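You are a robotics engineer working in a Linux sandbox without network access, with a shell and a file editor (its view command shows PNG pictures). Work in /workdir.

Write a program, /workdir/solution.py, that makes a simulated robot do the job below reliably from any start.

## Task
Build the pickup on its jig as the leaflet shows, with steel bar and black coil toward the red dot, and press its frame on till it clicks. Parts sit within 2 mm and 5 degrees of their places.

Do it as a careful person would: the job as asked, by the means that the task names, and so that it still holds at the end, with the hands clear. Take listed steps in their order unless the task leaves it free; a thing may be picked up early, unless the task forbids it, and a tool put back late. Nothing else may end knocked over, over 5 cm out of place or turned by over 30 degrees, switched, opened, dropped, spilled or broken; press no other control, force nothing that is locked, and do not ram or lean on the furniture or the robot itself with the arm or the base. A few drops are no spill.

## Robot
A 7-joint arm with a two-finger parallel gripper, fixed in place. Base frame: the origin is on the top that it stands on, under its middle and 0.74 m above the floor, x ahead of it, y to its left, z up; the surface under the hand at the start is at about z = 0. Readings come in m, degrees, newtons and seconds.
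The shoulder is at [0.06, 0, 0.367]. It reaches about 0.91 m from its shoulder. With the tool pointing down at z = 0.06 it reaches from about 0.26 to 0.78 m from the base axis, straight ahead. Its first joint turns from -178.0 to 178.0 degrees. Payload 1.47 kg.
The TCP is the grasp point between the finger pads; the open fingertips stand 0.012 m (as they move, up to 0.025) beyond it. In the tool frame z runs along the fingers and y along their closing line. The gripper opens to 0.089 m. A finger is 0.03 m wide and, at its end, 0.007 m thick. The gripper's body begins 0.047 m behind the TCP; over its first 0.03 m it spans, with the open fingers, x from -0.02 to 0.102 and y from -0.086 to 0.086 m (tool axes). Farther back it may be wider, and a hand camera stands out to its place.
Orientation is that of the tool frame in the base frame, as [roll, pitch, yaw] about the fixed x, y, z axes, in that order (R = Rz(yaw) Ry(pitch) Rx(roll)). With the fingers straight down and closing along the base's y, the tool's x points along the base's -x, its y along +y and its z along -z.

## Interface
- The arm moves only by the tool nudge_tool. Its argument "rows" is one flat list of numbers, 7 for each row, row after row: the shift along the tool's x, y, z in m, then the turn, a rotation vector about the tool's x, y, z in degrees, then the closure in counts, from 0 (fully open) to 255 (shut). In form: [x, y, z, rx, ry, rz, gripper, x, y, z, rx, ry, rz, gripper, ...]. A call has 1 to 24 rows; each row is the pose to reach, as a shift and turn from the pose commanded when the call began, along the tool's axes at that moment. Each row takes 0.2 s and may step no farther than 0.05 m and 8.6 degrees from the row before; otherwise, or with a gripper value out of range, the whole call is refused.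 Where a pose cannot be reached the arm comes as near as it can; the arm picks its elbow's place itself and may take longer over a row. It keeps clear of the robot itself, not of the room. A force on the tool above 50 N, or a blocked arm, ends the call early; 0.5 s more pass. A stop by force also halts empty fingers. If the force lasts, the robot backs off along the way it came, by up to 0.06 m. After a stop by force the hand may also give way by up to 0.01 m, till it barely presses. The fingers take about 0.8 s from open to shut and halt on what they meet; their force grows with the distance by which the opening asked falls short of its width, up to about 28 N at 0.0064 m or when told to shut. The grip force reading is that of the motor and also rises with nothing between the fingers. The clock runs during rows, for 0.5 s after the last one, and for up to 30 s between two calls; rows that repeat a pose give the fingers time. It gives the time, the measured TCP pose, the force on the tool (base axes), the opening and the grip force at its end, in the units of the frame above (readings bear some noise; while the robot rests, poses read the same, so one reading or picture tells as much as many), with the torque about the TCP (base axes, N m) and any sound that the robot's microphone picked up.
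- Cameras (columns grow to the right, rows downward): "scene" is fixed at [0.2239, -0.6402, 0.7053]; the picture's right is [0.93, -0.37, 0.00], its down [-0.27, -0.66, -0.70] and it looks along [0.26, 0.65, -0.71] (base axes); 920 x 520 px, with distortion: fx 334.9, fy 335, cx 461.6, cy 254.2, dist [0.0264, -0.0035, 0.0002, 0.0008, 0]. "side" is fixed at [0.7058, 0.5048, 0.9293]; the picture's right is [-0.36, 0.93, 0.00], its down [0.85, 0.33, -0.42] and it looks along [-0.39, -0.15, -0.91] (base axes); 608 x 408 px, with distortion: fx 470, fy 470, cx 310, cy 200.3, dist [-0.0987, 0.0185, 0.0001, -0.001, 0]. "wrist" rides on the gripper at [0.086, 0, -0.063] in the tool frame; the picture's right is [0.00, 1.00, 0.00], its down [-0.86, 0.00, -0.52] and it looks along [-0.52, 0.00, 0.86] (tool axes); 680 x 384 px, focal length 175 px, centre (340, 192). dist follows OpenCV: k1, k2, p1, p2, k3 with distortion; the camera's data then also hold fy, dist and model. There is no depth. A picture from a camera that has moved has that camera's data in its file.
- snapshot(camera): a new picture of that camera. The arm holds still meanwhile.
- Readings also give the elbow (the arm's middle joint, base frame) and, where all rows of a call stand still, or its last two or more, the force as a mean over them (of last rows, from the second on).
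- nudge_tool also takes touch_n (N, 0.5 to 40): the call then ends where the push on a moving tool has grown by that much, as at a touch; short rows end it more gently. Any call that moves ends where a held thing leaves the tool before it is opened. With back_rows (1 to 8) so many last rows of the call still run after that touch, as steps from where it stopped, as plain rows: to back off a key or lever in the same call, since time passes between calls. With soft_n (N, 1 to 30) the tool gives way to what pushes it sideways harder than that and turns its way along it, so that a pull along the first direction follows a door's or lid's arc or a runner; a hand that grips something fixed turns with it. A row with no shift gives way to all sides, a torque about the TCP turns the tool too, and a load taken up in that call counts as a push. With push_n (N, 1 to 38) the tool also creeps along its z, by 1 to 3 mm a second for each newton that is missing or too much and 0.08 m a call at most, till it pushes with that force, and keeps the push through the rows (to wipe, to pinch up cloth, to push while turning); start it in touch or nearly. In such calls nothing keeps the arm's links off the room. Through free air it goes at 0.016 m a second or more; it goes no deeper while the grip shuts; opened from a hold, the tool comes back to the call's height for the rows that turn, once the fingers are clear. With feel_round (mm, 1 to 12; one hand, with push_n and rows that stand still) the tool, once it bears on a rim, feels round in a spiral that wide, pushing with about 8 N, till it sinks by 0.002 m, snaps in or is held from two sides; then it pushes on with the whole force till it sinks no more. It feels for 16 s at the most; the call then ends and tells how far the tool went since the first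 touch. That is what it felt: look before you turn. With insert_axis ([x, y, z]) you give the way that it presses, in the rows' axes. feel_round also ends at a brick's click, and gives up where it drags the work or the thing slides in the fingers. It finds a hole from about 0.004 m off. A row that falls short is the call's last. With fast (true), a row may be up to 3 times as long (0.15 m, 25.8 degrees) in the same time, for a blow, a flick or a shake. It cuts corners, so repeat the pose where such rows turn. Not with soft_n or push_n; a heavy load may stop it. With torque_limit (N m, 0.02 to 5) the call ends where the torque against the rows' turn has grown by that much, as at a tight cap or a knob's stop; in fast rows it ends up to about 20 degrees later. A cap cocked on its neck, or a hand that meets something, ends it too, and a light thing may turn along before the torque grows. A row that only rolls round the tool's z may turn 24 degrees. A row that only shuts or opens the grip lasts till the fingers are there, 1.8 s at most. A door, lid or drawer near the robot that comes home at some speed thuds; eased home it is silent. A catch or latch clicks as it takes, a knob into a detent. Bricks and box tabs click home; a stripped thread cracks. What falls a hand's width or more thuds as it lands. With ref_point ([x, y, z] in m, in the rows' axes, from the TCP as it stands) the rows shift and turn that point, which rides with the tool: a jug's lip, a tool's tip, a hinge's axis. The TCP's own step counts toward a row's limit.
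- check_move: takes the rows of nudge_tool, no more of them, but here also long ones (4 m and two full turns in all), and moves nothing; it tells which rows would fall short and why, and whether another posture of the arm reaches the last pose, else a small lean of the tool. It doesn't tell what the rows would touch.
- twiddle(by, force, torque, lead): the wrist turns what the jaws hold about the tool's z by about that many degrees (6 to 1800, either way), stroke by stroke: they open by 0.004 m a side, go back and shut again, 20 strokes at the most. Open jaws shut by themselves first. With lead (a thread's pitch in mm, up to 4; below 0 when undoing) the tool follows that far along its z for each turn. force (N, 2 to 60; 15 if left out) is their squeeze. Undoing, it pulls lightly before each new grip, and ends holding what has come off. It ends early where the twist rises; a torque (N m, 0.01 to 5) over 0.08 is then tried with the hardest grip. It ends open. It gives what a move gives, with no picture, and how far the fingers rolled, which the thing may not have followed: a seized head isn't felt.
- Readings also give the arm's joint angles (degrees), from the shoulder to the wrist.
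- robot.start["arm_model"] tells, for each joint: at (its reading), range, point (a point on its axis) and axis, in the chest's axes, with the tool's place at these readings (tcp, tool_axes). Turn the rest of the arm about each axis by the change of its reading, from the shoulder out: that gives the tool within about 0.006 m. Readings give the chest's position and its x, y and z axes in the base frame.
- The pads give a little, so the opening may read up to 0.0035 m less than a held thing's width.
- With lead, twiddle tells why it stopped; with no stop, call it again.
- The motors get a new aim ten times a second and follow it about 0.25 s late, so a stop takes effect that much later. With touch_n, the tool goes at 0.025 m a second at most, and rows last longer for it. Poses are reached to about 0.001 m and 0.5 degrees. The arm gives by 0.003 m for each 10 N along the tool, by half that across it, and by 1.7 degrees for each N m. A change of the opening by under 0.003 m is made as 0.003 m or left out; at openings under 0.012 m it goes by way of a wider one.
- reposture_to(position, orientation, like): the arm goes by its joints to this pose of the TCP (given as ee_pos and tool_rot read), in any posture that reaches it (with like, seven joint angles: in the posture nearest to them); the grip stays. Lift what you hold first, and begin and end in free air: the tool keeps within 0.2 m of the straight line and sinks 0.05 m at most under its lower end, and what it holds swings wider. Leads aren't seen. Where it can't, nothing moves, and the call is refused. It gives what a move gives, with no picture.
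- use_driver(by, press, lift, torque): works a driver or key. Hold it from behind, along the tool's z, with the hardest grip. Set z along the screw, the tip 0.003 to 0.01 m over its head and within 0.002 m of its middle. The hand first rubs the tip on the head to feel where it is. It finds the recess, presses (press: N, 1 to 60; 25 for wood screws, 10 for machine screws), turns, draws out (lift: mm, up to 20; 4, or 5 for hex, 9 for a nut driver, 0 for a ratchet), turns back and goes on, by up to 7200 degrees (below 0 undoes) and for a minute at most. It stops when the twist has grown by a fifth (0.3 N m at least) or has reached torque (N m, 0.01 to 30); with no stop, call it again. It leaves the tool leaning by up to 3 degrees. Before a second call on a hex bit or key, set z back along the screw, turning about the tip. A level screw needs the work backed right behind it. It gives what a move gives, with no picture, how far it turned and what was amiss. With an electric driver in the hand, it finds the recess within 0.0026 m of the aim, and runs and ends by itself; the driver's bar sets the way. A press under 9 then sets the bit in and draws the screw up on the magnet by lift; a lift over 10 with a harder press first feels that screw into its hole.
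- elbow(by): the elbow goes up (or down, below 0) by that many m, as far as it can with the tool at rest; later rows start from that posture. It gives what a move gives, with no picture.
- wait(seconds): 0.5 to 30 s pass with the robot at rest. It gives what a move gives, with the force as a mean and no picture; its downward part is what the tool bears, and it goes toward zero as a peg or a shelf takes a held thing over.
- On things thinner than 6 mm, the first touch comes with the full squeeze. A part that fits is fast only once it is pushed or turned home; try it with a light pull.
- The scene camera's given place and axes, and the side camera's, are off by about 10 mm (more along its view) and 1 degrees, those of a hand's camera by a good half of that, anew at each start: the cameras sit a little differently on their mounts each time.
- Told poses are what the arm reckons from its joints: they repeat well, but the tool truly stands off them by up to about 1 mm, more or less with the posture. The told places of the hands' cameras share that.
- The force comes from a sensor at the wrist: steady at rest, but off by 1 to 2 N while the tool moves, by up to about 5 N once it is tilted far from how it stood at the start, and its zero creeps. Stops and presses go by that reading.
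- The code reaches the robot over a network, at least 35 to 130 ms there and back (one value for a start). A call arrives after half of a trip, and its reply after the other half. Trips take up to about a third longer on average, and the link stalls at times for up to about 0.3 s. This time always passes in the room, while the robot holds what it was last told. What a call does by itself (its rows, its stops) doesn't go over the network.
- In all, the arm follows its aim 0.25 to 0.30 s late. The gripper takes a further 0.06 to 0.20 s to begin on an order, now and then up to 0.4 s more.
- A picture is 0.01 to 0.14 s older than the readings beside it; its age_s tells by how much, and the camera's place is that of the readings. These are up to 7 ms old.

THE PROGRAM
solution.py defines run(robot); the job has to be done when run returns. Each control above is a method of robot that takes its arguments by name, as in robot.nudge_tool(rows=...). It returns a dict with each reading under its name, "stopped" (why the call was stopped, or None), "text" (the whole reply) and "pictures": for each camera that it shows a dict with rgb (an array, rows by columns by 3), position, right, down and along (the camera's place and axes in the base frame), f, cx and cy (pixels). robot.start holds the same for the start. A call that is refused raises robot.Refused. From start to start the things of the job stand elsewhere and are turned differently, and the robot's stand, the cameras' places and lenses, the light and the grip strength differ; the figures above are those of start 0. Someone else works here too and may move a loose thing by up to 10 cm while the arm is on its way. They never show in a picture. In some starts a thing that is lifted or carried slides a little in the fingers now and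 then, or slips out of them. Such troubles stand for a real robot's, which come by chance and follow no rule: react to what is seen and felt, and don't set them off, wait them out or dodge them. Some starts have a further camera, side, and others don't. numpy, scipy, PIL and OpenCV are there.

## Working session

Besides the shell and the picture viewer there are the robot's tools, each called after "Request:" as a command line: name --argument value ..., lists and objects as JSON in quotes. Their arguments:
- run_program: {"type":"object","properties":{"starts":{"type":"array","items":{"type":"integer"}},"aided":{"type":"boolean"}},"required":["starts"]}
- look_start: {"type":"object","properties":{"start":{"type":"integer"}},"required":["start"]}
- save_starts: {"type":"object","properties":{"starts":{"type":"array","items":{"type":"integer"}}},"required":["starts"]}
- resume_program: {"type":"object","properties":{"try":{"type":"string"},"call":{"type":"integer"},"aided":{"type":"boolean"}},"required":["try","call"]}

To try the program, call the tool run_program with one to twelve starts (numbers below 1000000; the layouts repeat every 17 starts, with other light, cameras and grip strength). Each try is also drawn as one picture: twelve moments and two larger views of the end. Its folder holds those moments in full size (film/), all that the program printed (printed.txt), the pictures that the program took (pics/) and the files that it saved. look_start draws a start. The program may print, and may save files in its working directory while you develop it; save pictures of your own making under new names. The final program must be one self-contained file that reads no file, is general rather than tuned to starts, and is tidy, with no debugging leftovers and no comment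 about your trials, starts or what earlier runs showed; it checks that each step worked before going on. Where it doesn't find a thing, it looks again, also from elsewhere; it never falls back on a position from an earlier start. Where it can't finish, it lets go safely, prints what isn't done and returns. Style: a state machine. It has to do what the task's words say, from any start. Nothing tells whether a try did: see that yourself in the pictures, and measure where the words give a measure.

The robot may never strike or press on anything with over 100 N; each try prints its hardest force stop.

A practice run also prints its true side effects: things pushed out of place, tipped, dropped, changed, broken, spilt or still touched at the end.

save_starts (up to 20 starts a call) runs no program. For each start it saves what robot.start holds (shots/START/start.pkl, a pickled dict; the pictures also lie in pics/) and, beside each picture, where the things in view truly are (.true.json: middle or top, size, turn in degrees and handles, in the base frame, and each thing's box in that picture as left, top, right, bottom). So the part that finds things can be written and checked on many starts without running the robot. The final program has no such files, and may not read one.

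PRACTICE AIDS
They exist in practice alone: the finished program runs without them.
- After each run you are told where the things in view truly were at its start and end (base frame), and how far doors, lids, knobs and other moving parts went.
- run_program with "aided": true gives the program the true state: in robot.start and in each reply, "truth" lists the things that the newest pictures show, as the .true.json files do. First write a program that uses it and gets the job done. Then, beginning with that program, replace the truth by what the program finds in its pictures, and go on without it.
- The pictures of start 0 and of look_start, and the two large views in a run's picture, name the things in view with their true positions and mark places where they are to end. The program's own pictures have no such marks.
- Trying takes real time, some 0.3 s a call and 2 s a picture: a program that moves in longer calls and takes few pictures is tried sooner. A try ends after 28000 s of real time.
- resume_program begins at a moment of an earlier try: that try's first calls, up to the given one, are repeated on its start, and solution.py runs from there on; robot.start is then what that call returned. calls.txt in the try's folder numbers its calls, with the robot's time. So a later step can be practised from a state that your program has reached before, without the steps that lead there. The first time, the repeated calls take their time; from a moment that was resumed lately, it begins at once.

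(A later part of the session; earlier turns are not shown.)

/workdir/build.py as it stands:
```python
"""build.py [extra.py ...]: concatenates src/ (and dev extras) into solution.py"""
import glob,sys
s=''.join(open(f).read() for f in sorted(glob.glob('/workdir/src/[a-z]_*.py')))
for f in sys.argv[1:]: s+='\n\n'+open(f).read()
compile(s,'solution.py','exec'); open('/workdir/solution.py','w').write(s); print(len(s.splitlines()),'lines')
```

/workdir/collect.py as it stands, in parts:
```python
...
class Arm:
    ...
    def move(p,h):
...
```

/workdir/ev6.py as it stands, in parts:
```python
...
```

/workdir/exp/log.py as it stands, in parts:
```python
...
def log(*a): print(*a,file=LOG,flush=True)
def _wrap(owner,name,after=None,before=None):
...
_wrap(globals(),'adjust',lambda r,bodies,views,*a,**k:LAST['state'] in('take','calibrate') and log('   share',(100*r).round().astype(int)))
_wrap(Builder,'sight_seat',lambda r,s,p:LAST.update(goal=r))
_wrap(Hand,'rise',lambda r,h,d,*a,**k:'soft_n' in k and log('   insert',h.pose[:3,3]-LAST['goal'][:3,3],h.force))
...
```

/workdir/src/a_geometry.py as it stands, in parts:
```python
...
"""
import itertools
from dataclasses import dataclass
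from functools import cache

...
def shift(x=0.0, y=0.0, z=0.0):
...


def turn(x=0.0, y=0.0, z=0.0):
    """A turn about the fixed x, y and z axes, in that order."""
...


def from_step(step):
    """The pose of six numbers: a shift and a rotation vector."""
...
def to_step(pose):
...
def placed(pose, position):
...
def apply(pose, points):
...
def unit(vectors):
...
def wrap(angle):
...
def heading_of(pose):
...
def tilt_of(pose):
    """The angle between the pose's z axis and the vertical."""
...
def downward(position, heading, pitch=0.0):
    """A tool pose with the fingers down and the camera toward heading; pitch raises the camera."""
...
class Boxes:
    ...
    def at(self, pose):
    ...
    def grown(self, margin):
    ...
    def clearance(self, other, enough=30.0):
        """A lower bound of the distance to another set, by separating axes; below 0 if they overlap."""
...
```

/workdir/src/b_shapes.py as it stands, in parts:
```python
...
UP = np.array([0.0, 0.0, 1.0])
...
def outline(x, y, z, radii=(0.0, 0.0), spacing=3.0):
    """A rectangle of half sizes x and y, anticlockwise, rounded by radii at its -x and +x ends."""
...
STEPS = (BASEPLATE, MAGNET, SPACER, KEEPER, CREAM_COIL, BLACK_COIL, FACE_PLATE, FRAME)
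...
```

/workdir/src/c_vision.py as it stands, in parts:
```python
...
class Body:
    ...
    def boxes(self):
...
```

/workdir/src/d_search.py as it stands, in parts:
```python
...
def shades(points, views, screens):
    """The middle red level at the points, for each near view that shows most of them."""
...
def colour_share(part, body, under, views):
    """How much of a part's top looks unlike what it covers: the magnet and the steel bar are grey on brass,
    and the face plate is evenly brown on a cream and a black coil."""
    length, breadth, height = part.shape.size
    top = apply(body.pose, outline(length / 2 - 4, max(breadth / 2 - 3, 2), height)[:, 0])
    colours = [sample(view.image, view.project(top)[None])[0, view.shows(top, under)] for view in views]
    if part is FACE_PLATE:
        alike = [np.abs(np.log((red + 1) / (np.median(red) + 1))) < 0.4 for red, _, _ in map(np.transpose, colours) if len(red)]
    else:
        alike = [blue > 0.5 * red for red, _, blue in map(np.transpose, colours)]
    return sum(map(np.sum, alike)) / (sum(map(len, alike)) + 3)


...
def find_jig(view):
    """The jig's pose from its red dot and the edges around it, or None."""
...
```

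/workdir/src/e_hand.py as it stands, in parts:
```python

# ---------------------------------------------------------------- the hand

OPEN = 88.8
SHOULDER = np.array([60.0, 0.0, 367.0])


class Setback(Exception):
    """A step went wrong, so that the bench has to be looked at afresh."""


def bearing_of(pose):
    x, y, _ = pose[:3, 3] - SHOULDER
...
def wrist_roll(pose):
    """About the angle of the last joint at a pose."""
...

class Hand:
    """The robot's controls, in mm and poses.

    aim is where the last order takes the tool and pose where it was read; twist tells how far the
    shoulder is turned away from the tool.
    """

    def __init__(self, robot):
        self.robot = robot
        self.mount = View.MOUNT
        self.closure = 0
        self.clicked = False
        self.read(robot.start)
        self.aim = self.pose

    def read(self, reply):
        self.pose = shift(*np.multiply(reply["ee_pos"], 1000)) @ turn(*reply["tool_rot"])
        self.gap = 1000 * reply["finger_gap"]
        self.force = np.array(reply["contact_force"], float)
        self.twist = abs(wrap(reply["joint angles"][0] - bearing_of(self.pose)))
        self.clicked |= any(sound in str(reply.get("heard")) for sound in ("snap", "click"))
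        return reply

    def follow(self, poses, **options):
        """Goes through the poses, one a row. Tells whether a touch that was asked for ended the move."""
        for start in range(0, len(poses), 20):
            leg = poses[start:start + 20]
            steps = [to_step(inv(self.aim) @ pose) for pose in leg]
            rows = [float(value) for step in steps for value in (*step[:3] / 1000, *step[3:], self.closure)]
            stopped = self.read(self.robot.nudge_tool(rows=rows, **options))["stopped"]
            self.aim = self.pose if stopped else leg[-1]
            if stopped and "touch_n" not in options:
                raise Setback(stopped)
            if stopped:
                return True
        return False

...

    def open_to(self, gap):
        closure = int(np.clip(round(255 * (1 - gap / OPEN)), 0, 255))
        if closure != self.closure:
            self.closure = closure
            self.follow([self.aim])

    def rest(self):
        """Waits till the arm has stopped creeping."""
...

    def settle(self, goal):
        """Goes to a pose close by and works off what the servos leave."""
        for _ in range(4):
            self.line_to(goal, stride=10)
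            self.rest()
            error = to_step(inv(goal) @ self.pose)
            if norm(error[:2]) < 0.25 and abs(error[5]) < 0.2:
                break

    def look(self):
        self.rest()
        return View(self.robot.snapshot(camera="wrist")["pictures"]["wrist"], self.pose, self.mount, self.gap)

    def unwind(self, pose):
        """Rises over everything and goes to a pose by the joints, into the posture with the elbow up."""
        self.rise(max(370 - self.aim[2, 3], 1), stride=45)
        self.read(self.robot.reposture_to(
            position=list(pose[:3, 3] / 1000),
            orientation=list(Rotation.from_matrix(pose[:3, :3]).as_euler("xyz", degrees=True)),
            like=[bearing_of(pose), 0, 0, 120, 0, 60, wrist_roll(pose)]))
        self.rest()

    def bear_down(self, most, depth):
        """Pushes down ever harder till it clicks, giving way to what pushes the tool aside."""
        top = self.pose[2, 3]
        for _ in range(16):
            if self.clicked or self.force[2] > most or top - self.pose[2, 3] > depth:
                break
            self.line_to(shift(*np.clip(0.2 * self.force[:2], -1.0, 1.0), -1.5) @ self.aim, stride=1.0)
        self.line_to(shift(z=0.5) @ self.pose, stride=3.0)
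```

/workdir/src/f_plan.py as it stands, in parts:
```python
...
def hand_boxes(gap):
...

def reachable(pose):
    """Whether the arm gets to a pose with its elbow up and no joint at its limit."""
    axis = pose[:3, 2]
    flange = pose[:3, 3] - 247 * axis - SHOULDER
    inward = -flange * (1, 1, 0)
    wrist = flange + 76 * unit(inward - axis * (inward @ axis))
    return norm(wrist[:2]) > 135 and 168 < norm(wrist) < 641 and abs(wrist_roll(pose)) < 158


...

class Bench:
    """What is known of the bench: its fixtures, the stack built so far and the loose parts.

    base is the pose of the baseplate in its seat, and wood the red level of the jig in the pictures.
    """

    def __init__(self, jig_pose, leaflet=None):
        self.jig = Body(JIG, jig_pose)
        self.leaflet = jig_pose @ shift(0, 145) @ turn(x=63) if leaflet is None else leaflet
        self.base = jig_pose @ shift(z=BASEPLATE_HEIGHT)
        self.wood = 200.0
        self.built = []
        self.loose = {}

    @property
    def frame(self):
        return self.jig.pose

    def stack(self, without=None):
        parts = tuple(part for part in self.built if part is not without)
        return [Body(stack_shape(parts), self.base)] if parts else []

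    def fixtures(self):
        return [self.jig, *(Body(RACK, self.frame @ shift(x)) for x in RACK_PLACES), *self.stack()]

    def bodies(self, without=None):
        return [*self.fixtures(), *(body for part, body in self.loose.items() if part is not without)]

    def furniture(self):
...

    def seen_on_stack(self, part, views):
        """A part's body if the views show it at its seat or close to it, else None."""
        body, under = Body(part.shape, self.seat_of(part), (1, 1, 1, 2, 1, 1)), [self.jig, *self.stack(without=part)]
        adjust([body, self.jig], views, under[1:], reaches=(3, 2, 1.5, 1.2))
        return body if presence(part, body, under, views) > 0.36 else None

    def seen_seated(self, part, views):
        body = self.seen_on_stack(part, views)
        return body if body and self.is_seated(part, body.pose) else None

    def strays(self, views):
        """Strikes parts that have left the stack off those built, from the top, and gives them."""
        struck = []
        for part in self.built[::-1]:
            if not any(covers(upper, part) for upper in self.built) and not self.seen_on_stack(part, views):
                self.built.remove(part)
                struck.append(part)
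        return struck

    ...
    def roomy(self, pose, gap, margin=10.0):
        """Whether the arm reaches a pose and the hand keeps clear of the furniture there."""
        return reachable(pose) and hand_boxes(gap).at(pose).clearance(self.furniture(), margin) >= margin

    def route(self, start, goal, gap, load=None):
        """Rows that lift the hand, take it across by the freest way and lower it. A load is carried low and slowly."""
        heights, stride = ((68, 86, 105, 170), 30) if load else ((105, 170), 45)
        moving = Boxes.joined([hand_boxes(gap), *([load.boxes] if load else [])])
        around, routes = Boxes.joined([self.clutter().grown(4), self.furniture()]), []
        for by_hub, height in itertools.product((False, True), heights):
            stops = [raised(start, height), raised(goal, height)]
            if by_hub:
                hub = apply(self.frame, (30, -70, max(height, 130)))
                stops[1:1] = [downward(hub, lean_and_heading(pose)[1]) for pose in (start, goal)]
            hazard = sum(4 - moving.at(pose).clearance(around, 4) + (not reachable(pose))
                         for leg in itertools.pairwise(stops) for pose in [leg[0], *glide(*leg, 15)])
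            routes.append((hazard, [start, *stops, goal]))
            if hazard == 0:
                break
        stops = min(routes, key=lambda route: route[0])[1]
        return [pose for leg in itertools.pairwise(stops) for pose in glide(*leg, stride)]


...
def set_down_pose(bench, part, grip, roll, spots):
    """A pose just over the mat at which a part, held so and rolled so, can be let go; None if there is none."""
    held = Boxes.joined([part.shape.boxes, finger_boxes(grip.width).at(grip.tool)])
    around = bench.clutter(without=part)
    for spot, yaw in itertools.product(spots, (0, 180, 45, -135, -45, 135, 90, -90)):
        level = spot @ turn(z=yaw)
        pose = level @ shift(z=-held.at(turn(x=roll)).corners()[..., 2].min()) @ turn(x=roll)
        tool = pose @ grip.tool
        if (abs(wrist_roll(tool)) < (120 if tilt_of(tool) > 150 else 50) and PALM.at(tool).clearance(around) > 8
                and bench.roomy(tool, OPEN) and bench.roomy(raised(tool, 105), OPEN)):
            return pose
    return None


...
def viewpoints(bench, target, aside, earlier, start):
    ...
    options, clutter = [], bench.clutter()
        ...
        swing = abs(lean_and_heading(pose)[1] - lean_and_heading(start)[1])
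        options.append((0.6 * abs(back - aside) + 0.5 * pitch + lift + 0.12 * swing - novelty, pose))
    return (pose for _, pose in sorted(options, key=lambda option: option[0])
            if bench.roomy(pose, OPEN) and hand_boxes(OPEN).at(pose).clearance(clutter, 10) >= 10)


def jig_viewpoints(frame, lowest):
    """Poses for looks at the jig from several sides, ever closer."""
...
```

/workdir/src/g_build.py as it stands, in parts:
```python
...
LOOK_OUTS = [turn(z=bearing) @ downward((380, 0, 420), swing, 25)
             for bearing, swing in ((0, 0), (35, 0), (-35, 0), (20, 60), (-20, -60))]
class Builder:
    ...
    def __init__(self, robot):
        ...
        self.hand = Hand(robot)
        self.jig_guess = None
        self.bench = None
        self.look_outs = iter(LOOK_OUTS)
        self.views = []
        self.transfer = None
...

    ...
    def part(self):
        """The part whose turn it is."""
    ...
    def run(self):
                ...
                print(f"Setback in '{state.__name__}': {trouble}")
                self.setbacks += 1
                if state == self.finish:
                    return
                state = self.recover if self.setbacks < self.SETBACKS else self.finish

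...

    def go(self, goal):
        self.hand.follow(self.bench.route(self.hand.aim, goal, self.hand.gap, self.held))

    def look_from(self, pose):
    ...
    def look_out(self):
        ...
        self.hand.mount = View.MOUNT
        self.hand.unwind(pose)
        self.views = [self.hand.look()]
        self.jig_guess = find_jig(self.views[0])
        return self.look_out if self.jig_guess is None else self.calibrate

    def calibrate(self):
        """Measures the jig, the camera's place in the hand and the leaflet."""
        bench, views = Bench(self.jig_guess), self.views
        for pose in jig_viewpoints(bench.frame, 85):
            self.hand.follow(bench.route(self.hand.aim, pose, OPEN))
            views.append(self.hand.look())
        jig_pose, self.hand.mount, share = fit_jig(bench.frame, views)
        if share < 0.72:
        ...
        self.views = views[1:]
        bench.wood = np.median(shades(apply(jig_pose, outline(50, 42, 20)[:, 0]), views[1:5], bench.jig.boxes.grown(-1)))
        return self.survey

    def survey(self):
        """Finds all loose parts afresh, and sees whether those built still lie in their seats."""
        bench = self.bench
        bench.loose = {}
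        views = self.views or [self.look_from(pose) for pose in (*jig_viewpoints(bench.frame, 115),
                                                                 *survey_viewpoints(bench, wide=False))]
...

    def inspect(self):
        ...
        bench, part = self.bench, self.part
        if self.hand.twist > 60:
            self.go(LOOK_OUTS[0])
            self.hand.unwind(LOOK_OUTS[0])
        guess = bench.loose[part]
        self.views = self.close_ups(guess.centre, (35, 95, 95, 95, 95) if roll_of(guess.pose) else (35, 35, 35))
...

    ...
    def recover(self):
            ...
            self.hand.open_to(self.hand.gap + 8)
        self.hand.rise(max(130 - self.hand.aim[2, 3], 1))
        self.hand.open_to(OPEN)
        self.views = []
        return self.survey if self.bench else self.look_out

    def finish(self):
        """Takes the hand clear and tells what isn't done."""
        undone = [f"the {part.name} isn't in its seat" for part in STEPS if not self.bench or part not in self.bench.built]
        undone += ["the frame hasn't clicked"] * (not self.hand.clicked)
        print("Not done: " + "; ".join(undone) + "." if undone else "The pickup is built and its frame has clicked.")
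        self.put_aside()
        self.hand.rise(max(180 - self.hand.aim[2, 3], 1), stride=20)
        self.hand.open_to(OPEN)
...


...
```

```bash
cd /workdir && python3 - <<'E'
import re
def sub(f,a,b,n=1):
    s=open(f).read(); assert s.count(a)>=1,(f,a); 
    if n==1: assert s.count(a)==1,(f,a,s.count(a))
    open(f,'w').write(s.replace(a,b))
H='src/e_hand.py'; P='src/f_plan.py'; G='src/g_build.py'
s=open(P).read()
i,j=s.index('def reachable(pose):'),s.index('class Bench:')
open(P,'w').write(s[:i]+s[j:])
sub(H,'''# ---------------------------------------------------------------- the hand

OPEN = 88.8
SHOULDER = np.array([60.0, 0.0, 367.0])


class Setback(Exception):
    """A step went wrong, so that the bench has to be looked at afresh."""


''','''# ---------------------------------------------------------------- the arm

OPEN = 88.8
SHOULDER = np.array([60.0, 0.0, 367.0])
ELBOW_ROOM = 215.0


class Setback(Exception):
    """A step went wrong, so that the bench has to be looked at afresh."""


class Cramp(Setback):
    """The arm, in the posture that it had, couldn't get to a goal."""

    def __init__(self, goal):
        super().__init__("the arm is cramped")
        self.goal = goal


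''')
sub(H,'''class Hand:
    """The robot's controls, in mm and poses.

    aim is where the last order takes the tool and pose where it was read; twist tells how far the
    shoulder is turned away from the tool.
    """
''','''def wrist_of(pose):
    """Where the wrist lies from the shoulder at a pose of the tool, with the elbow up."""
    axis = pose[:3, 2]
    flange = pose[:3, 3] - 247 * axis - SHOULDER
    inward = -flange * (1, 1, 0)
    return flange + 76 * unit(inward - axis * (inward @ axis))


def reachable(pose):
    """Whether the arm gets to a pose with its elbow up and no joint at its limit."""
    wrist = wrist_of(pose)
    return norm(wrist[:2]) > 135 and 180 < norm(wrist) < 641 and abs(wrist_roll(pose)) < 158


def eased(pose, *ends):
    """A pose drawn outward till the wrist has room from the shoulder; less so near the ends of its move."""
    wrist = wrist_of(pose)
    room = min([ELBOW_ROOM, *(norm(wrist_of(end)) + 0.3 * norm((pose - end)[:3, 3]) for end in ends)])
    lack = np.sqrt(max(room ** 2 - wrist[2] ** 2, 0)) - norm(wrist[:2])
    return shift(*max(lack, 0) * unit(wrist[:2])) @ pose


def raised(pose, height):
    return placed(pose, (*pose[:2, 3], max(pose[2, 3], height)))


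def overhead(pose):
    """The same attitude of the tool high over everything, at the same bearing."""
    return eased(placed(pose, apply(shift(SHOULDER[0]) @ turn(z=bearing_of(pose)), (370, 0, 420))))


def lean_and_heading(pose):
    """A tool pose as a lean (a level rotation vector) after a heading that the last joint can follow."""
    axis = np.cross(-UP, pose[:3, 2])
    lean = unit(axis) * (180 - tilt_of(pose))
    upright = from_step(np.r_[0, 0, 0, -lean]) @ pose
    return lean, bearing_of(pose) - wrap(bearing_of(pose) - heading_of(upright))


def glide(start, goal, stride):
    """Poses from one to another that turn the way round that the last joint allows."""
    first, last = (np.r_[pose[:3, 3], np.hstack(lean_and_heading(pose))] for pose in (start, goal))
    change = last - first
    count = int(max(norm(change[:3]) / stride, (norm(change[3:6]) + abs(change[6])) / 8)) + 1
    states = [first + change * k / count for k in range(1, count + 1)]
    return [from_step(state[:6]) @ turn(x=180, z=state[6]) for state in states] if norm(change) > 0.01 else []


def between(start, goal, stride):
    """Poses on the straight way from one to another, a row apart."""
    step = to_step(inv(start) @ goal)
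    count = int(max(norm(step[:3]) / stride, norm(step[3:]) / 8.2)) + 1
    return [start @ from_step(step * k / count) for k in range(1, count + 1)]


class Hand:
    """The robot's controls, in mm and poses.

    aim is where the last order takes the tool and pose where it was read; twist tells how far the
    shoulder or the forearm is turned out of the plain posture.
    """
''')
sub(H,'''        self.twist = abs(wrap(reply["joint angles"][0] - bearing_of(self.pose)))
''','''        joints = reply["joint angles"]
        self.twist = max(abs(wrap(joints[0] - bearing_of(self.pose))), abs(joints[4]))
''')
s=open(H).read()
i,j=s.index('    def follow(self'),s.index('    def open_to(')
s=s[:i]+'''    def follow(self, stops, stride=48.0, **options):
        """Goes through some poses. A touch that was asked for ends the move; any other stop is a setback."""
        poses = [pose for leg in itertools.pairwise([self.aim, *stops]) for pose in between(*leg, stride)]
        for start in range(0, len(poses), 20):
            leg = poses[start:start + 20]
            steps = [to_step(inv(self.aim) @ pose) for pose in leg]
            rows = [float(value) for step in steps for value in (*step[:3] / 1000, *step[3:], self.closure)]
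            reply = self.read(self.robot.nudge_tool(rows=rows, **options))
            stopped = reply["stopped"]
            self.aim = self.pose if stopped else leg[-1]
            if "out of reach" in reply["text"] or "blocked" in str(stopped):
                self.rest()
                raise Cramp(stops[-1])
            if stopped and "touch_n" not in options:
                raise Setback(stopped)
            if stopped:
                break

    def line_to(self, pose, stride, **options):
        self.follow([pose], stride, **options)

    def rise(self, distance, stride=10.0, **options):
        self.line_to(shift(z=distance) @ self.aim, stride, **options)

    def lift_to(self, height, stride):
        self.follow([eased(pose, self.aim) for pose in glide(self.aim, raised(self.aim, height), stride)])

'''+s[j:]
i,j=s.index('    def settle(self'),s.index('    def look(self')
s=s[:i]+'''    def settle(self, goal):
        """Goes to a pose close by and works off what the servos leave."""
        for _ in range(4):
            self.line_to(goal, stride=10)
            self.rest()
            error = to_step(inv(goal) @ self.pose)
            if norm(error[:2]) < 0.25 and abs(error[5]) < 0.2:
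                return
        if norm(error) > 3:
            raise Setback("the hand doesn't get to its place")

'''+s[j:]
i,j=s.index('    def unwind(self'),s.index('    def bear_down(')
s=s[:i]+'''    def unwind(self, goal):
        """Goes from one high pose to another by the joints, into the plain posture with the elbow up.

        Where the arm finds no way to that pose, it takes the same place with the tool turned otherwise.
        """
        for pose in (goal, *(downward(goal[:3, 3], bearing_of(goal) + swing) for swing in (0, 90, -90))):
            with suppress(self.robot.Refused):
                self.read(self.robot.reposture_to(
                    position=list(pose[:3, 3] / 1000),
                    orientation=list(Rotation.from_matrix(pose[:3, :3]).as_euler("xyz", degrees=True)),
                    like=[bearing_of(pose), 0, 0, 120, 0, 60, wrist_roll(pose)]))
                break
        self.rest()

'''+s[j:]
s=s.replace('''        self.line_to(shift(z=0.5) @ self.pose, stride=3.0)
''','''        with suppress(Setback):
            self.line_to(shift(z=0.5) @ self.pose, stride=3.0)
''')
open(H,'w').write(s)
sub('src/a_geometry.py','import itertools\n','import itertools\nfrom contextlib import suppress\n')

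sub(P,'''    base is the pose of the baseplate in its seat, and wood the red level of the jig in the pictures.
''','''    base is the pose of the baseplate in its seat, wood the red level of the jig in the pictures, and
    shunned holds the poses that the arm has failed to get to.
''')
sub(P,'''        self.loose = {}

''','''        self.loose = {}
        self.shunned = []

''')
sub(P,'''    def seen_on_stack(self, part, views):
        """A part's body if the views show it at its seat or close to it, else None."""''','''    def seen_on_stack(self, part, views, clearly):
        """A part's body if the views show it that clearly at its seat or close to it, else None."""''')
sub(P,"views) > 0.36 else None","views) > clearly else None")
sub(P,"body = self.seen_on_stack(part, views)\n","body = self.seen_on_stack(part, views, 0.7)\n")
sub(P,"not self.seen_on_stack(part, views):","not self.seen_on_stack(part, views, 0.36):")
sub(P,'''        return reachable(pose) and hand_boxes(gap).at(pose).clearance(self.furniture(), margin) >= margin
''','''        return (reachable(pose) and all(norm(to_step(inv(pose) @ other)) > 25 for other in self.shunned)
                and hand_boxes(gap).at(pose).clearance(self.furniture(), margin) >= margin)
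''')
sub(P,'''        """Rows that lift the hand, take it across by the freest way and lower it. A load is carried low and slowly."""''',
 '''        """Poses that lift the hand, take it across by the freest way and lower it. A load goes low and slowly."""''')
sub(P,'''            hazard = sum(4 - moving.at(pose).clearance(around, 4) + (not reachable(pose))
                         for leg in itertools.pairwise(stops) for pose in [leg[0], *glide(*leg, 15)])
''','''            poses = [eased(pose, start, goal) for leg in itertools.pairwise(stops) for pose in (leg[0], *glide(*leg, 15))]
            hazard = sum(4 - moving.at(pose).clearance(around, 4) + (not reachable(pose)) for pose in poses)
''')
sub(P,"return [pose for leg in itertools.pairwise(stops) for pose in glide(*leg, stride)]","return [eased(pose, start, goal) for leg in itertools.pairwise(stops) for pose in glide(*leg, stride)]")
sub(P,"bench.roomy(raised(tool, 105), OPEN)):","bench.roomy(eased(raised(tool, 105), tool), OPEN)):")
sub(P,'''        options.append((0.6 * abs(back - aside) + 0.5 * pitch + lift + 0.12 * swing - novelty, pose))
''','''        cramp = max(0, ELBOW_ROOM - norm(wrist_of(pose)))
        options.append((0.6 * abs(back - aside) + 0.5 * pitch + lift + 0.12 * swing + cramp - novelty, pose))
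''')

sub(G,'''        self.jig_guess = None
        self.bench = None
''','''        self.bench = None
        self.restart = self.look_out
''')
sub(G,'''                self.setbacks += 1
''','''                self.setbacks += 1
                if isinstance(trouble, Cramp) and self.bench:
                    self.bench.shunned.append(trouble.goal)
''')
sub(G,'''    def go(self, goal):
        self.hand.follow(self.bench.route(self.hand.aim, goal, self.hand.gap, self.held))
''','''    def travel(self, goal):
        self.hand.follow(self.bench.route(self.hand.aim, goal, self.hand.gap, self.held))

    def go(self, goal):
        """Takes the hand to a pose. An arm that is cramped, or twisted and empty, is unwound on the way."""
        if self.held or self.hand.twist < 45:
            with suppress(Cramp):
                return self.travel(goal)
        self.travel(overhead(self.hand.aim))
        self.hand.unwind(overhead(goal))
        self.travel(goal)
''')
sub(G,'''        self.hand.unwind(pose)
        self.views = [self.hand.look()]
        self.jig_guess = find_jig(self.views[0])
        return self.look_out if self.jig_guess is None else self.calibrate
''','''        self.hand.lift_to(370, stride=45)
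        self.hand.unwind(pose)
        self.views = [self.hand.look()]
        guess = find_jig(self.views[0])
        if guess is None:
            return self.look_out
        self.bench = Bench(guess)
        return self.calibrate
''')
sub(G,'''        bench, views = Bench(self.jig_guess), self.views
        for pose in jig_viewpoints(bench.frame, 85):
            self.hand.follow(bench.route(self.hand.aim, pose, OPEN))
            views.append(self.hand.look())
''','''        bench = self.bench
        views = self.views + [self.look_from(pose) for pose in jig_viewpoints(bench.frame, 85)]
''')
sub(G,'''        return self.survey

    def survey''','''        self.restart = self.survey
        return self.survey

    def survey''')
sub(G,'''        if self.hand.twist > 60:
            self.go(LOOK_OUTS[0])
            self.hand.unwind(LOOK_OUTS[0])
''','')
sub(G,"self.hand.rise(max(130 - self.hand.aim[2, 3], 1))","self.hand.lift_to(130, stride=10)")
sub(G,"return self.survey if self.bench else self.look_out","return self.restart")
sub(G,"self.hand.rise(max(180 - self.hand.aim[2, 3], 1), stride=20)","self.hand.lift_to(180, stride=20)")
E
grep -n "line_to\|\.rise(\|follow(" src/*.py | cut -c1-170; python3 build.py; awk 'length>120{print FILENAME": "FNR": "length}' src/*.py
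```

```text
src/e_hand.py:111:    def follow(self, stops, stride=48.0, **options):
src/e_hand.py:129:    def line_to(self, pose, stride, **options):
src/e_hand.py:130:        self.follow([pose], stride, **options)
src/e_hand.py:133:        self.line_to(shift(z=distance) @ self.aim, stride, **options)
src/e_hand.py:136:        self.follow([eased(pose, self.aim) for pose in glide(self.aim, raised(self.aim, height), stride)])
src/e_hand.py:142:            self.follow([self.aim])
src/e_hand.py:156:            self.line_to(goal, stride=10)
src/e_hand.py:188:            self.line_to(shift(*np.clip(0.2 * self.force[:2], -1.0, 1.0), -1.5) @ self.aim, stride=1.0)
src/e_hand.py:190:            self.line_to(shift(z=0.5) @ self.pose, stride=3.0)
src/g_build.py:52:        self.hand.follow(self.bench.route(self.hand.aim, goal, self.hand.gap, self.held))
src/g_build.py:102:        self.hand.rise(35)
src/g_build.py:108:        self.hand.line_to(shift(z=-4) @ tool, stride=1.5, touch_n=2)
src/g_build.py:210:        hand.line_to(pose @ grip.tool, stride=5, touch_n=4)
src/g_build.py:213:            hand.line_to(backed_off(pose, grip, HOVER), stride=10)
src/g_build.py:222:        hand.line_to(backed_off(pose, grip, 20), stride=5)
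src/g_build.py:260:            hand.rise(-part.entry - 1, stride=1.5, touch_n=8, soft_n=1.5)
src/g_build.py:268:            hand.rise(part.entry + goal[2, 3] - hand.pose[2, 3], stride=4)
src/g_build.py:311:            hand.rise(-9, stride=1, touch_n=3)
1752 lines
src/d_search.py: 326: 128
src/f_plan.py: 100: 122
src/g_build.py: 152: 121
src/g_build.py: 329: 123
```

```bash
cd /workdir && python3 - <<'E'
def sub(f,a,b,n=1):
    s=open(f).read(); assert s.count(a)==1,(f,a,s.count(a))
    open(f,'w').write(s.replace(a,b))
H='src/e_hand.py'; P='src/f_plan.py'; G='src/g_build.py'; D='src/d_search.py'
sub(H,'''        """Goes from one high pose to another by the joints, into the plain posture with the elbow up.

        Where the arm finds no way to that pose, it takes the same place with the tool turned otherwise.
        """
''','''        """Rises over everything and goes to a high pose by the joints, into the plain posture with the elbow up.

        Where the arm finds no way to that pose, it takes the same place with the tool turned otherwise.
        """
        self.lift_to(140, stride=30)
        self.line_to(overhead(self.aim) @ turn(z=-self.joints[6] / 4), stride=45)
''')
sub(H,'''        joints = reply["joint angles"]
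        self.twist = max(abs(wrap(joints[0] - bearing_of(self.pose))), abs(joints[4]))
''','''        self.joints = reply["joint angles"]
''')
sub(H,'''    aim is where the last order takes the tool and pose where it was read; twist tells how far the
    shoulder or the forearm is turned out of the plain posture.
    """
''','''    aim is where the last order takes the tool, and pose where it was read.
    """
''')
sub(H,'''    def read(self, reply):
''','''    @property
    def twist(self):
        """How far the shoulder or the forearm is turned out of the plain posture."""
        return max(abs(wrap(self.joints[0] - bearing_of(self.pose))), abs(self.joints[4]))

    def read(self, reply):
''')
sub(G,"        self.travel(overhead(self.hand.aim))\n","")
sub(G,"        self.hand.lift_to(370, stride=45)\n","")
sub(P,'''            poses = [eased(pose, start, goal) for leg in itertools.pairwise(stops) for pose in (leg[0], *glide(*leg, 15))]
''','''            poses = [eased(pose, start, goal)
                     for leg in itertools.pairwise(stops) for pose in (leg[0], *glide(*leg, 15))]
''')
sub(D,'''        alike = [np.abs(np.log((red + 1) / (np.median(red) + 1))) < 0.4 for red, _, _ in map(np.transpose, colours) if len(red)]
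''','''        reds = [np.log(colour[:, 0] + 1) for colour in colours if len(colour)]
        alike = [np.abs(red - np.median(red)) < 0.4 for red in reds]
''')
sub(G,'''        bench.wood = np.median(shades(apply(jig_pose, outline(50, 42, 20)[:, 0]), views[1:5], bench.jig.boxes.grown(-1)))
''','''        board = apply(jig_pose, outline(50, 42, 20)[:, 0])
        bench.wood = np.median(shades(board, views[1:5], bench.jig.boxes.grown(-1)))
''')
sub(G,'''        undone = [f"the {part.name} isn't in its seat" for part in STEPS if not self.bench or part not in self.bench.built]
''','''        built = self.bench.built if self.bench else []
        undone = [f"the {part.name} isn't in its seat" for part in STEPS if part not in built]
''')
sub('exp/log.py',"_wrap(Builder,'sight_seat'","_wrap(Hand,'unwind',lambda r,h,g:log('   unwound',np.round(h.joints).astype(int),norm(to_step(inv(g)@h.pose)).round()),lambda h,g:log('   unwind',np.round(h.joints).astype(int),'held' if B[0].held else ''))\n_wrap(Builder,'sight_seat'")
E
python3 build.py exp/log.py; awk 'length>120{print FILENAME": "FNR": "length}' src/*.py; export OMP_NUM_THREADS=1; time python3 ev6.py
```

```text
1816 lines
0 0s cre:m(y4,0)s bla:m(y4,38)s
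1 1s bas:m(y4,12)s mag:m(y2,12)s spa:m(y4,0)s bla:m(y4,0)s fra:m(x4,12)s
2 1s ste:m(y4,0)s bla:m(y4,0)s fra:m(y4,0)s
3 0s cre:m(y4,0)s bla:m(y4,0)s
4 1s ste:r(x4,0)s cre:m(y4,38)s
5 1s bas:m(y4,12)s mag:m(y4,0)s ste:r(x2,0)s
6 1s bas:m(y4,0)s mag:m(y4,0)s spa:m(y4,0)s cre:m(y4,0)s bla:m(y4,0)s
7 1s mag:m(x4,0)s spa:m(y4,0)s cre:m(y4,0)s bla:m(y4,0)s
8 1s spa:m(y4,0)s cre:m(y4,0)s bla:m(y4,0)s
9 0s bas:m(x4,12)s cre:m(y4,0)s
10 1s bas:m(x4,0)s mag:m(y4,27)s spa:m(y4,0)s ste:m(y4,12)s cre:m(y4,0)s
11 0s cre:m(y4,0)s bla:m(y4,0)s
12 1s ste:m(y4,12)s cre:m(y4,0)s bla:m(y4,0)s fra:m(y4,12)s
13 1s ste:m(y4,0)s bla:r(x4,0)s fra:m(y4,0)s
14 1s spa:m(y4,38)s cre:m(y4,0)s bla:r(x4,0)s
15 1s mag:m(y4,0)r(x4,0)s cre:m(y4,12)s bla:m(y4,0)s fra:m(y4,0)s
16 0s bas:m(x4,0)s cre:m(y4,0)s/workdir/ev6.py:11: UserWarning: Gimbal lock detected. Setting third angle to zero since it is not possible to uniquely determine all angles.
  r=roll_of(b.loose[p].pose); P=tr.spot; nr=roll_of(P); q=p6(tr.grip.tool@turn(x=180))
/workdir/ev6.py:11: UserWarning: Gimbal lock detected. Setting third angle to zero since it is not possible to uniquely determine all angles.
  r=roll_of(b.loose[p].pose); P=tr.spot; nr=roll_of(P); q=p6(tr.grip.tool@turn(x=180))

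real	0m6.150s
user	0m11.666s
sys	0m0.063s
```

Request:
run_program --starts '[62,63,64,65,66,67,68,69,70,72,73,77]'

```text
start 62: the program ran to its end; ended at 960 s after 787 calls; force stops 1, the hardest at 50 N; side effects: none; picture: runs/034_start62/film.png
truly, at the start (base frame, m): brass baseplate middle [0.408, -0.11, 0.014], turned 163.0 degrees; bar magnet middle [0.585, -0.106, 0.003], turned 130.0 degrees; steel keeper bar middle [0.32, 0.21, 0.003], turned 161.0 degrees; maple spacer middle [0.705, -0.085, 0.003], turned -138.0 degrees; black coil middle [0.47, 0.137, 0.007], turned 83.0 degrees; cream coil middle [0.272, -0.137, 0.006], turned 63.0 degrees; walnut face plate middle [0.62, -0.043, 0.018], turned 0.0 degrees; nickel pickup frame middle [0.383, 0.129, 0.012], turned -167.0 degrees
truly, at the end (base frame, m): brass baseplate middle [0.45, 0.048, 0.039], turned -180.0 degrees; bar magnet middle [0.451, 0.048, 0.039], turned -180.0 degrees; steel keeper bar middle [0.451, 0.038, 0.039], turned -180.0 degrees; maple spacer middle [0.451, 0.057, 0.038], turned 0.0 degrees; black coil middle [0.451, 0.038, 0.049], turned 0.0 degrees; cream coil middle [0.451, 0.057, 0.047], turned 0.0 degrees; walnut face plate middle [0.451, 0.048, 0.054], turned 0.0 degrees; nickel pickup frame middle [0.45, 0.048, 0.046], turned -180.0 degrees; leaflet middle [0.484, 0.355, 0.133], turned 2.0 degrees
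742.6s Setback in 'take': stopped in row 1: the force on the tool passed its limit at 50 N (the readings are from after the stop); the commanded pose is now 
958.1s The pickup is built and its frame has clicked.
views 108 real 667 cpu 29

start 63: the program ran to its end; ended at 938 s after 739 calls; force stops 0; side effects: none; picture: runs/034_start63/film.png
truly, at the start (base frame, m): brass baseplate middle [0.404, -0.101, 0.014], turned 61.0 degrees; bar magnet middle [0.444, 0.179, 0.003], turned 71.0 degrees; steel keeper bar middle [0.245, -0.113, 0.003], turned 155.0 degrees; maple spacer middle [0.638, 0.193, 0.003], turned -18.0 degrees; black coil middle [0.62, 0.063, 0.017], turned -173.0 degrees; cream coil middle [0.507, 0.178, 0.006], turned -82.0 degrees; walnut face plate middle [0.57, -0.043, 0.018], turned 0.0 degrees; nickel pickup frame middle [0.239, 0.028, 0.028], turned 13.0 degrees; leaflet middle [0.435, 0.338, 0.133], turned 0.0 degrees
truly, at the end (base frame, m): brass baseplate middle [0.4, 0.047, 0.039], turned 0.0 degrees; bar magnet middle [0.401, 0.048, 0.039], turned -180.0 degrees; steel keeper bar middle [0.401, 0.038, 0.039], turned 0.0 degrees; maple spacer middle [0.401, 0.057, 0.038], turned 180.0 degrees; black coil middle [0.401, 0.038, 0.049], turned 0.0 degrees; cream coil middle [0.401, 0.057, 0.047], turned 0.0 degrees; walnut face plate middle [0.4, 0.048, 0.054], turned 0.0 degrees; nickel pickup frame middle [0.4, 0.047, 0.046], turned 0.0 degrees; leaflet middle [0.435, 0.338, 0.133], turned 0.0 degrees; copper wire spool middle [0.0, 0.322, 0.052], turned 0.0 degrees
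590.9s Setback in 'inspect': the black coil isn't where it was
936.4s The pickup is built and its frame has clicked.
views 104 real 647 cpu 30

start 64: the program ran to its end; ended at 1161 s after 915 calls; force stops 0; side effects: none; picture: runs/034_start64/film.png
truly, at the start (base frame, m): brass baseplate middle [0.175, -0.294, 0.014], turned 100.0 degrees; bar magnet middle [0.511, -0.192, 0.003], turned 49.0 degrees; steel keeper bar middle [0.186, -0.128, 0.015], turned 9.0 degrees; maple spacer middle [0.426, -0.442, 0.009], turned 36.0 degrees; black coil middle [0.537, -0.376, 0.009], turned 32.0 degrees; cream coil middle [0.322, -0.348, 0.006], turned 117.0 degrees; walnut face plate middle [0.408, -0.398, 0.018], turned -45.0 degrees; nickel pickup frame middle [0.381, -0.045, 0.015], turned -165.0 degrees; leaflet middle [0.606, -0.044, 0.133], turned -46.0 degrees
truly, at the end (base frame, m): brass baseplate middle [0.352, -0.214, 0.039], turned 135.0 degrees; steel keeper bar middle [0.345, -0.222, 0.039], turned -45.0 degrees; maple spacer middle [0.359, -0.208, 0.038], turned 135.0 degrees; black coil middle [0.346, -0.221, 0.049], turned -45.0 degrees; cream coil middle [0.359, -0.208, 0.047], turned -45.0 degrees; walnut face plate middle [0.352, -0.214, 0.054], turned -45.0 degrees; nickel pickup frame middle [0.352, -0.214, 0.046], turned 135.0 degrees; leaflet middle [0.606, -0.044, 0.133], turned -46.0 degrees
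606.5s Setback in 'take': the black coil has been moved
717.4s Setback in 'relay': stopped in row 14: the held thing left the tool; the commanded pose is now the measured one
1000.2s Setback in 'relay': stopped in row 8: the held thing left the tool; the commanded pose is now the measured one
1159.3s The pickup is built and its frame has clicked.
views 135 real 784 cpu 41

start 65: the program ran to its end; ended at 927 s after 709 calls; force stops 0; side effects: none; picture: runs/034_start65/film.png
truly, at the start (base frame, m): brass baseplate middle [0.452, -0.112, 0.014], turned 102.0 degrees; bar magnet middle [0.485, 0.301, 0.003], turned 143.0 degrees; steel keeper bar middle [0.475, 0.003, 0.003], turned -130.0 degrees; maple spacer middle [0.721, 0.098, 0.01], turned -120.0 degrees; black coil middle [0.62, 0.132, 0.015], turned 77.0 degrees; cream coil middle [0.375, 0.163, 0.016], turned -166.0 degrees; walnut face plate middle [0.67, 0.057, 0.018], turned 0.0 degrees; nickel pickup frame middle [0.548, 0.0, 0.012], turned 129.0 degrees
truly, at the end (base frame, m): brass baseplate middle [0.5, 0.148, 0.039], turned -180.0 degrees; bar magnet middle [0.501, 0.148, 0.039], turned -180.0 degrees; steel keeper bar middle [0.5, 0.138, 0.039], turned 0.0 degrees; maple spacer middle [0.501, 0.157, 0.038], turned 0.0 degrees; black coil middle [0.501, 0.138, 0.049], turned 0.0 degrees; cream coil middle [0.501, 0.157, 0.047], turned 0.0 degrees; walnut face plate middle [0.501, 0.148, 0.054], turned -1.0 degrees; nickel pickup frame middle [0.5, 0.148, 0.046], turned 180.0 degrees; leaflet middle [0.466, 0.456, 0.133], turned -2.0 degrees
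925.4s The pickup is built and its frame has clicked.
views 94 real 659 cpu 27

start 66: the program ran to its end; ended at 1408 s after 1034 calls; force stops 0; side effects: none; picture: runs/034_start66/film.png
truly, at the start (base frame, m): brass baseplate middle [0.455, -0.183, 0.014], turned -63.0 degrees; bar magnet middle [0.549, 0.003, 0.005], turned -65.0 degrees; steel keeper bar middle [0.386, 0.16, 0.003], turned 2.0 degrees; maple spacer middle [0.523, -0.086, 0.003], turned -89.0 degrees; black coil middle [0.682, 0.021, 0.007], turned 96.0 degrees; cream coil middle [0.275, 0.088, 0.022], turned 149.0 degrees; walnut face plate middle [0.62, -0.043, 0.018], turned 0.0 degrees; nickel pickup frame middle [0.53, 0.134, 0.015], turned -157.0 degrees
truly, at the end (base frame, m): brass baseplate middle [0.45, 0.047, 0.039], turned 0.0 degrees; bar magnet middle [0.451, 0.047, 0.039], turned 0.0 degrees; steel keeper bar middle [0.45, 0.038, 0.039], turned -180.0 degrees; maple spacer middle [0.451, 0.056, 0.038], turned 0.0 degrees; black coil middle [0.451, 0.037, 0.049], turned -1.0 degrees; cream coil middle [0.451, 0.056, 0.047], turned 0.0 degrees; walnut face plate middle [0.451, 0.047, 0.054], turned 0.0 degrees; nickel pickup frame middle [0.45, 0.047, 0.046], turned 180.0 degrees; leaflet middle [0.412, 0.3, 0.133], turned 4.0 degrees
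297.0s Setback in 'relay': stopped in row 6: the held thing left the tool; the commanded pose is now the measured one
573.6s Setback in 'approach': stopped in row 3: the held thing left the tool; the commanded pose is now the measured one
1202.8s Setback in 'relay': stopped in row 13: the held thing left the tool; the commanded pose is now the measured one
1406.9s The pickup is built and its frame has clicked.
views 144 real 955 cpu 47

start 67: the program ran to its end; ended at 989 s after 768 calls; force stops 0; side effects: none; picture: runs/034_start67/film.png
truly, at the start (base frame, m): brass baseplate middle [0.387, 0.192, 0.02], turned 86.0 degrees; bar magnet middle [0.467, 0.048, 0.003], turned 86.0 degrees; steel keeper bar middle [0.553, 0.324, 0.003], turned -82.0 degrees; maple spacer middle [0.604, 0.311, 0.003], turned 70.0 degrees; black coil middle [0.636, 0.055, 0.007], turned 148.0 degrees; cream coil middle [0.657, 0.126, 0.009], turned 124.0 degrees; walnut face plate middle [0.721, 0.107, 0.018], turned 0.0 degrees; nickel pickup frame middle [0.381, 0.027, 0.012], turned 144.0 degrees
truly, at the end (base frame, m): brass baseplate middle [0.55, 0.198, 0.039], turned 0.0 degrees; bar magnet middle [0.551, 0.198, 0.039], turned 0.0 degrees; steel keeper bar middle [0.551, 0.189, 0.039], turned 0.0 degrees; maple spacer middle [0.551, 0.207, 0.038], turned -180.0 degrees; black coil middle [0.551, 0.189, 0.049], turned 0.0 degrees; cream coil middle [0.551, 0.207, 0.047], turned 0.0 degrees; walnut face plate middle [0.55, 0.198, 0.054], turned 0.0 degrees; nickel pickup frame middle [0.55, 0.198, 0.046], turned 180.0 degrees; leaflet middle [0.507, 0.5, 0.133], turned -3.0 degrees
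130.7s Setback in 'relay': stopped in row 7: the held thing left the tool; the commanded pose is now the measured one
986.9s The pickup is built and its frame has clicked.
views 107 real 689 cpu 32

start 68: the program ran to its end; ended at 769 s after 619 calls; force stops 0; side effects: none; picture: runs/034_start68/film.png
truly, at the start (base frame, m): brass baseplate middle [0.409, 0.29, 0.014], turned 100.0 degrees; bar magnet middle [0.497, 0.4, 0.003], turned -156.0 degrees; steel keeper bar middle [0.144, 0.376, 0.009], turned -47.0 degrees; maple spacer middle [0.219, 0.592, 0.003], turned 49.0 degrees; black coil middle [0.356, 0.641, 0.021], turned -63.0 degrees; cream coil middle [0.151, 0.489, 0.006], turned -72.0 degrees; walnut face plate middle [0.504, 0.514, 0.018], turned 45.0 degrees; nickel pickup frame middle [0.233, 0.324, 0.028], turned 45.0 degrees
truly, at the end (base frame, m): brass baseplate middle [0.32, 0.458, 0.039], turned 45.0 degrees; bar magnet middle [0.32, 0.458, 0.039], turned -135.0 degrees; steel keeper bar middle [0.327, 0.451, 0.039], turned -135.0 degrees; maple spacer middle [0.314, 0.465, 0.038], turned -136.0 degrees; black coil middle [0.327, 0.451, 0.049], turned 45.0 degrees; cream coil middle [0.314, 0.465, 0.047], turned 45.0 degrees; walnut face plate middle [0.321, 0.459, 0.054], turned 45.0 degrees; nickel pickup frame middle [0.32, 0.458, 0.046], turned 45.0 degrees; leaflet middle [0.118, 0.67, 0.133], turned 46.0 degrees
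766.7s The pickup is built and its frame has clicked.
views 85 real 553 cpu 24

start 69: the program ran to its end; ended at 1307 s after 935 calls; force stops 1, the hardest at 50 N; side effects: none; picture: runs/034_start69/film.png
truly, at the start (base frame, m): brass baseplate middle [0.262, -0.056, 0.014], turned -145.0 degrees; bar magnet middle [0.254, 0.126, 0.003], turned -100.0 degrees; steel keeper bar middle [0.31, 0.163, 0.003], turned -179.0 degrees; maple spacer middle [0.549, 0.181, 0.018], turned 130.0 degrees; black coil middle [0.59, 0.026, 0.007], turned 109.0 degrees; cream coil middle [0.366, -0.003, 0.006], turned 110.0 degrees; walnut face plate middle [0.52, 0.007, 0.018], turned 0.0 degrees; nickel pickup frame middle [0.191, 0.175, 0.028], turned -55.0 degrees; leaflet middle [0.3, 0.367, 0.133], turned -7.0 degrees; copper wire spool middle [0.74, 0.384, 0.052], turned 0.0 degrees; copper wire spool middle [0.85, 0.372, 0.22], turned 0.0 degrees
truly, at the end (base frame, m): brass baseplate middle [0.45, -0.126, 0.014], turned 179.0 degrees; bar magnet middle [0.449, -0.127, 0.014], turned 179.0 degrees; steel keeper bar middle [0.31, 0.163, 0.003], turned -179.0 degrees; maple spacer middle [0.449, -0.117, 0.014], turned -1.0 degrees; black coil middle [0.59, 0.026, 0.007], turned 109.0 degrees; cream coil middle [0.366, -0.003, 0.006], turned 110.0 degrees; walnut face plate middle [0.52, 0.007, 0.018], turned 0.0 degrees; nickel pickup frame middle [0.191, 0.175, 0.028], turned -55.0 degrees
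254.5s Setback in 'take': the fingers met something on their way to the magnet
367.8s Setback in 'take': the fingers met something on their way to the magnet
485.8s Setback in 'take': the fingers met something on their way to the magnet
607.0s Setback in 'take': the fingers met something on their way to the magnet
970.2s Setback in 'insert': the fingers aren't holding the spacer
1086.8s Setback in 'inspect': the spacer isn't where it was
1193.9s Setback in 'inspect': the spacer isn't where it was
1304.5s Setback in 'inspect': the spacer isn't where it was
1304.5s Not done: the spacer isn't in its seat; the steel bar isn't in its seat; the cream coil isn't in its seat; the black coil isn't in its seat; the face 
views 162 real 785 cpu 76

start 70: the program ran to its end; ended at 828 s after 671 calls; force stops 0; side effects: none; picture: runs/034_start70/film.png
truly, at the start (base frame, m): brass baseplate middle [0.495, -0.053, 0.014], turned -2.0 degrees; bar magnet middle [0.585, -0.055, 0.003], turned -11.0 degrees; steel keeper bar middle [0.414, 0.022, 0.003], turned -130.0 degrees; maple spacer middle [0.718, 0.074, 0.003], turned -86.0 degrees; black coil middle [0.58, 0.151, 0.018], turned 104.0 degrees; cream coil middle [0.324, 0.263, 0.006], turned 2.0 degrees; walnut face plate middle [0.62, 0.007, 0.018], turned 0.0 degrees; nickel pickup frame middle [0.316, 0.147, 0.025], turned 119.0 degrees
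truly, at the end (base frame, m): brass baseplate middle [0.45, 0.097, 0.039], turned 0.0 degrees; bar magnet middle [0.451, 0.097, 0.039], turned 0.0 degrees; steel keeper bar middle [0.451, 0.088, 0.039], turned -1.0 degrees; maple spacer middle [0.451, 0.107, 0.038], turned -1.0 degrees; black coil middle [0.451, 0.088, 0.049], turned -1.0 degrees; cream coil middle [0.451, 0.107, 0.047], turned -1.0 degrees; walnut face plate middle [0.451, 0.098, 0.054], turned -1.0 degrees; nickel pickup frame middle [0.45, 0.097, 0.046], turned 0.0 degrees; leaflet middle [0.496, 0.397, 0.133], turned -2.0 degrees
825.7s The pickup is built and its frame has clicked.
views 89 real 588 cpu 25

start 72: the program ran to its end; ended at 904 s after 705 calls; force stops 0; side effects: none; picture: runs/034_start72/film.png
truly, at the start (base frame, m): brass baseplate middle [0.432, 0.214, 0.014], turned 159.0 degrees; bar magnet middle [0.333, 0.176, 0.003], turned 164.0 degrees; steel keeper bar middle [0.236, 0.084, 0.01], turned 82.0 degrees; maple spacer middle [0.659, 0.087, 0.003], turned 64.0 degrees; black coil middle [0.334, -0.047, 0.007], turned 114.0 degrees; cream coil middle [0.241, 0.003, 0.018], turned -58.0 degrees; walnut face plate middle [0.57, 0.007, 0.018], turned 0.0 degrees; nickel pickup frame middle [0.462, -0.037, 0.012], turned 109.0 degrees
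truly, at the end (base frame, m): brass baseplate middle [0.4, 0.097, 0.039], turned 180.0 degrees; bar magnet middle [0.401, 0.097, 0.039], turned 180.0 degrees; steel keeper bar middle [0.401, 0.088, 0.039], turned 0.0 degrees; maple spacer middle [0.401, 0.107, 0.038], turned 180.0 degrees; black coil middle [0.4, 0.088, 0.049], turned 0.0 degrees; cream coil middle [0.401, 0.107, 0.047], turned -1.0 degrees; walnut face plate middle [0.4, 0.097, 0.054], turned -1.0 degrees; nickel pickup frame middle [0.4, 0.097, 0.046], turned 179.0 degrees; leaflet middle [0.386, 0.384, 0.133], turned -4.0 degrees
902.4s The pickup is built and its frame has clicked.
views 92 real 620 cpu 26

start 73: the program ran to its end; ended at 975 s after 763 calls; force stops 0; side effects: none; picture: runs/034_start73/film.png
truly, at the start (base frame, m): brass baseplate middle [0.229, -0.092, 0.02], turned 112.0 degrees; bar magnet middle [0.299, -0.008, 0.015], turned -50.0 degrees; steel keeper bar middle [0.437, -0.226, 0.009], turned 13.0 degrees; maple spacer middle [0.574, -0.133, 0.003], turned 151.0 degrees; black coil middle [0.267, -0.244, 0.007], turned -80.0 degrees; cream coil middle [0.183, -0.213, 0.006], turned 117.0 degrees; walnut face plate middle [0.408, -0.327, 0.018], turned -45.0 degrees; nickel pickup frame middle [0.4, -0.006, 0.012], turned -23.0 degrees; leaflet middle [0.602, 0.049, 0.133], turned -46.0 degrees
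truly, at the end (base frame, m): brass baseplate middle [0.352, -0.144, 0.039], turned 135.0 degrees; bar magnet middle [0.353, -0.144, 0.039], turned 135.0 degrees; steel keeper bar middle [0.346, -0.15, 0.039], turned 135.0 degrees; maple spacer middle [0.359, -0.137, 0.038], turned -45.0 degrees; black coil middle [0.346, -0.15, 0.049], turned -45.0 degrees; cream coil middle [0.359, -0.137, 0.047], turned -45.0 degrees; walnut face plate middle [0.352, -0.144, 0.054], turned -45.0 degrees; nickel pickup frame middle [0.352, -0.144, 0.046], turned -45.0 degrees; leaflet middle [0.602, 0.049, 0.133], turned -46.0 degrees; copper wire spool middle [0.263, 0.334, 0.052], turned -45.0 degrees
972.9s The pickup is built and its frame has clicked.
views 99 real 684 cpu 27

start 77: the program ran to its end; ended at 834 s after 663 calls; force stops 0; side effects: none; picture: runs/034_start77/film.png
truly, at the start (base frame, m): brass baseplate middle [0.262, 0.071, 0.017], turned 167.0 degrees; bar magnet middle [0.362, -0.041, 0.003], turned 159.0 degrees; steel keeper bar middle [0.261, 0.189, 0.003], turned -120.0 degrees; maple spacer middle [0.429, 0.249, 0.003], turned -110.0 degrees; black coil middle [0.344, 0.262, 0.007], turned 61.0 degrees; cream coil middle [0.346, 0.062, 0.006], turned 106.0 degrees; walnut face plate middle [0.52, 0.057, 0.018], turned 0.0 degrees; nickel pickup frame middle [0.46, -0.008, 0.012], turned -24.0 degrees
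truly, at the end (base frame, m): brass baseplate middle [0.35, 0.148, 0.039], turned 0.0 degrees; bar magnet middle [0.351, 0.147, 0.039], turned 180.0 degrees; steel keeper bar middle [0.351, 0.139, 0.039], turned 180.0 degrees; maple spacer middle [0.351, 0.157, 0.038], turned 0.0 degrees; black coil middle [0.351, 0.138, 0.049], turned 0.0 degrees; cream coil middle [0.351, 0.157, 0.047], turned 0.0 degrees; walnut face plate middle [0.351, 0.148, 0.054], turned 0.0 degrees; nickel pickup frame middle [0.35, 0.148, 0.046], turned 0.0 degrees; leaflet middle [0.367, 0.437, 0.133], turned 6.0 degrees
832.3s The pickup is built and its frame has clicked.
views 88 real 643 cpu 24
```

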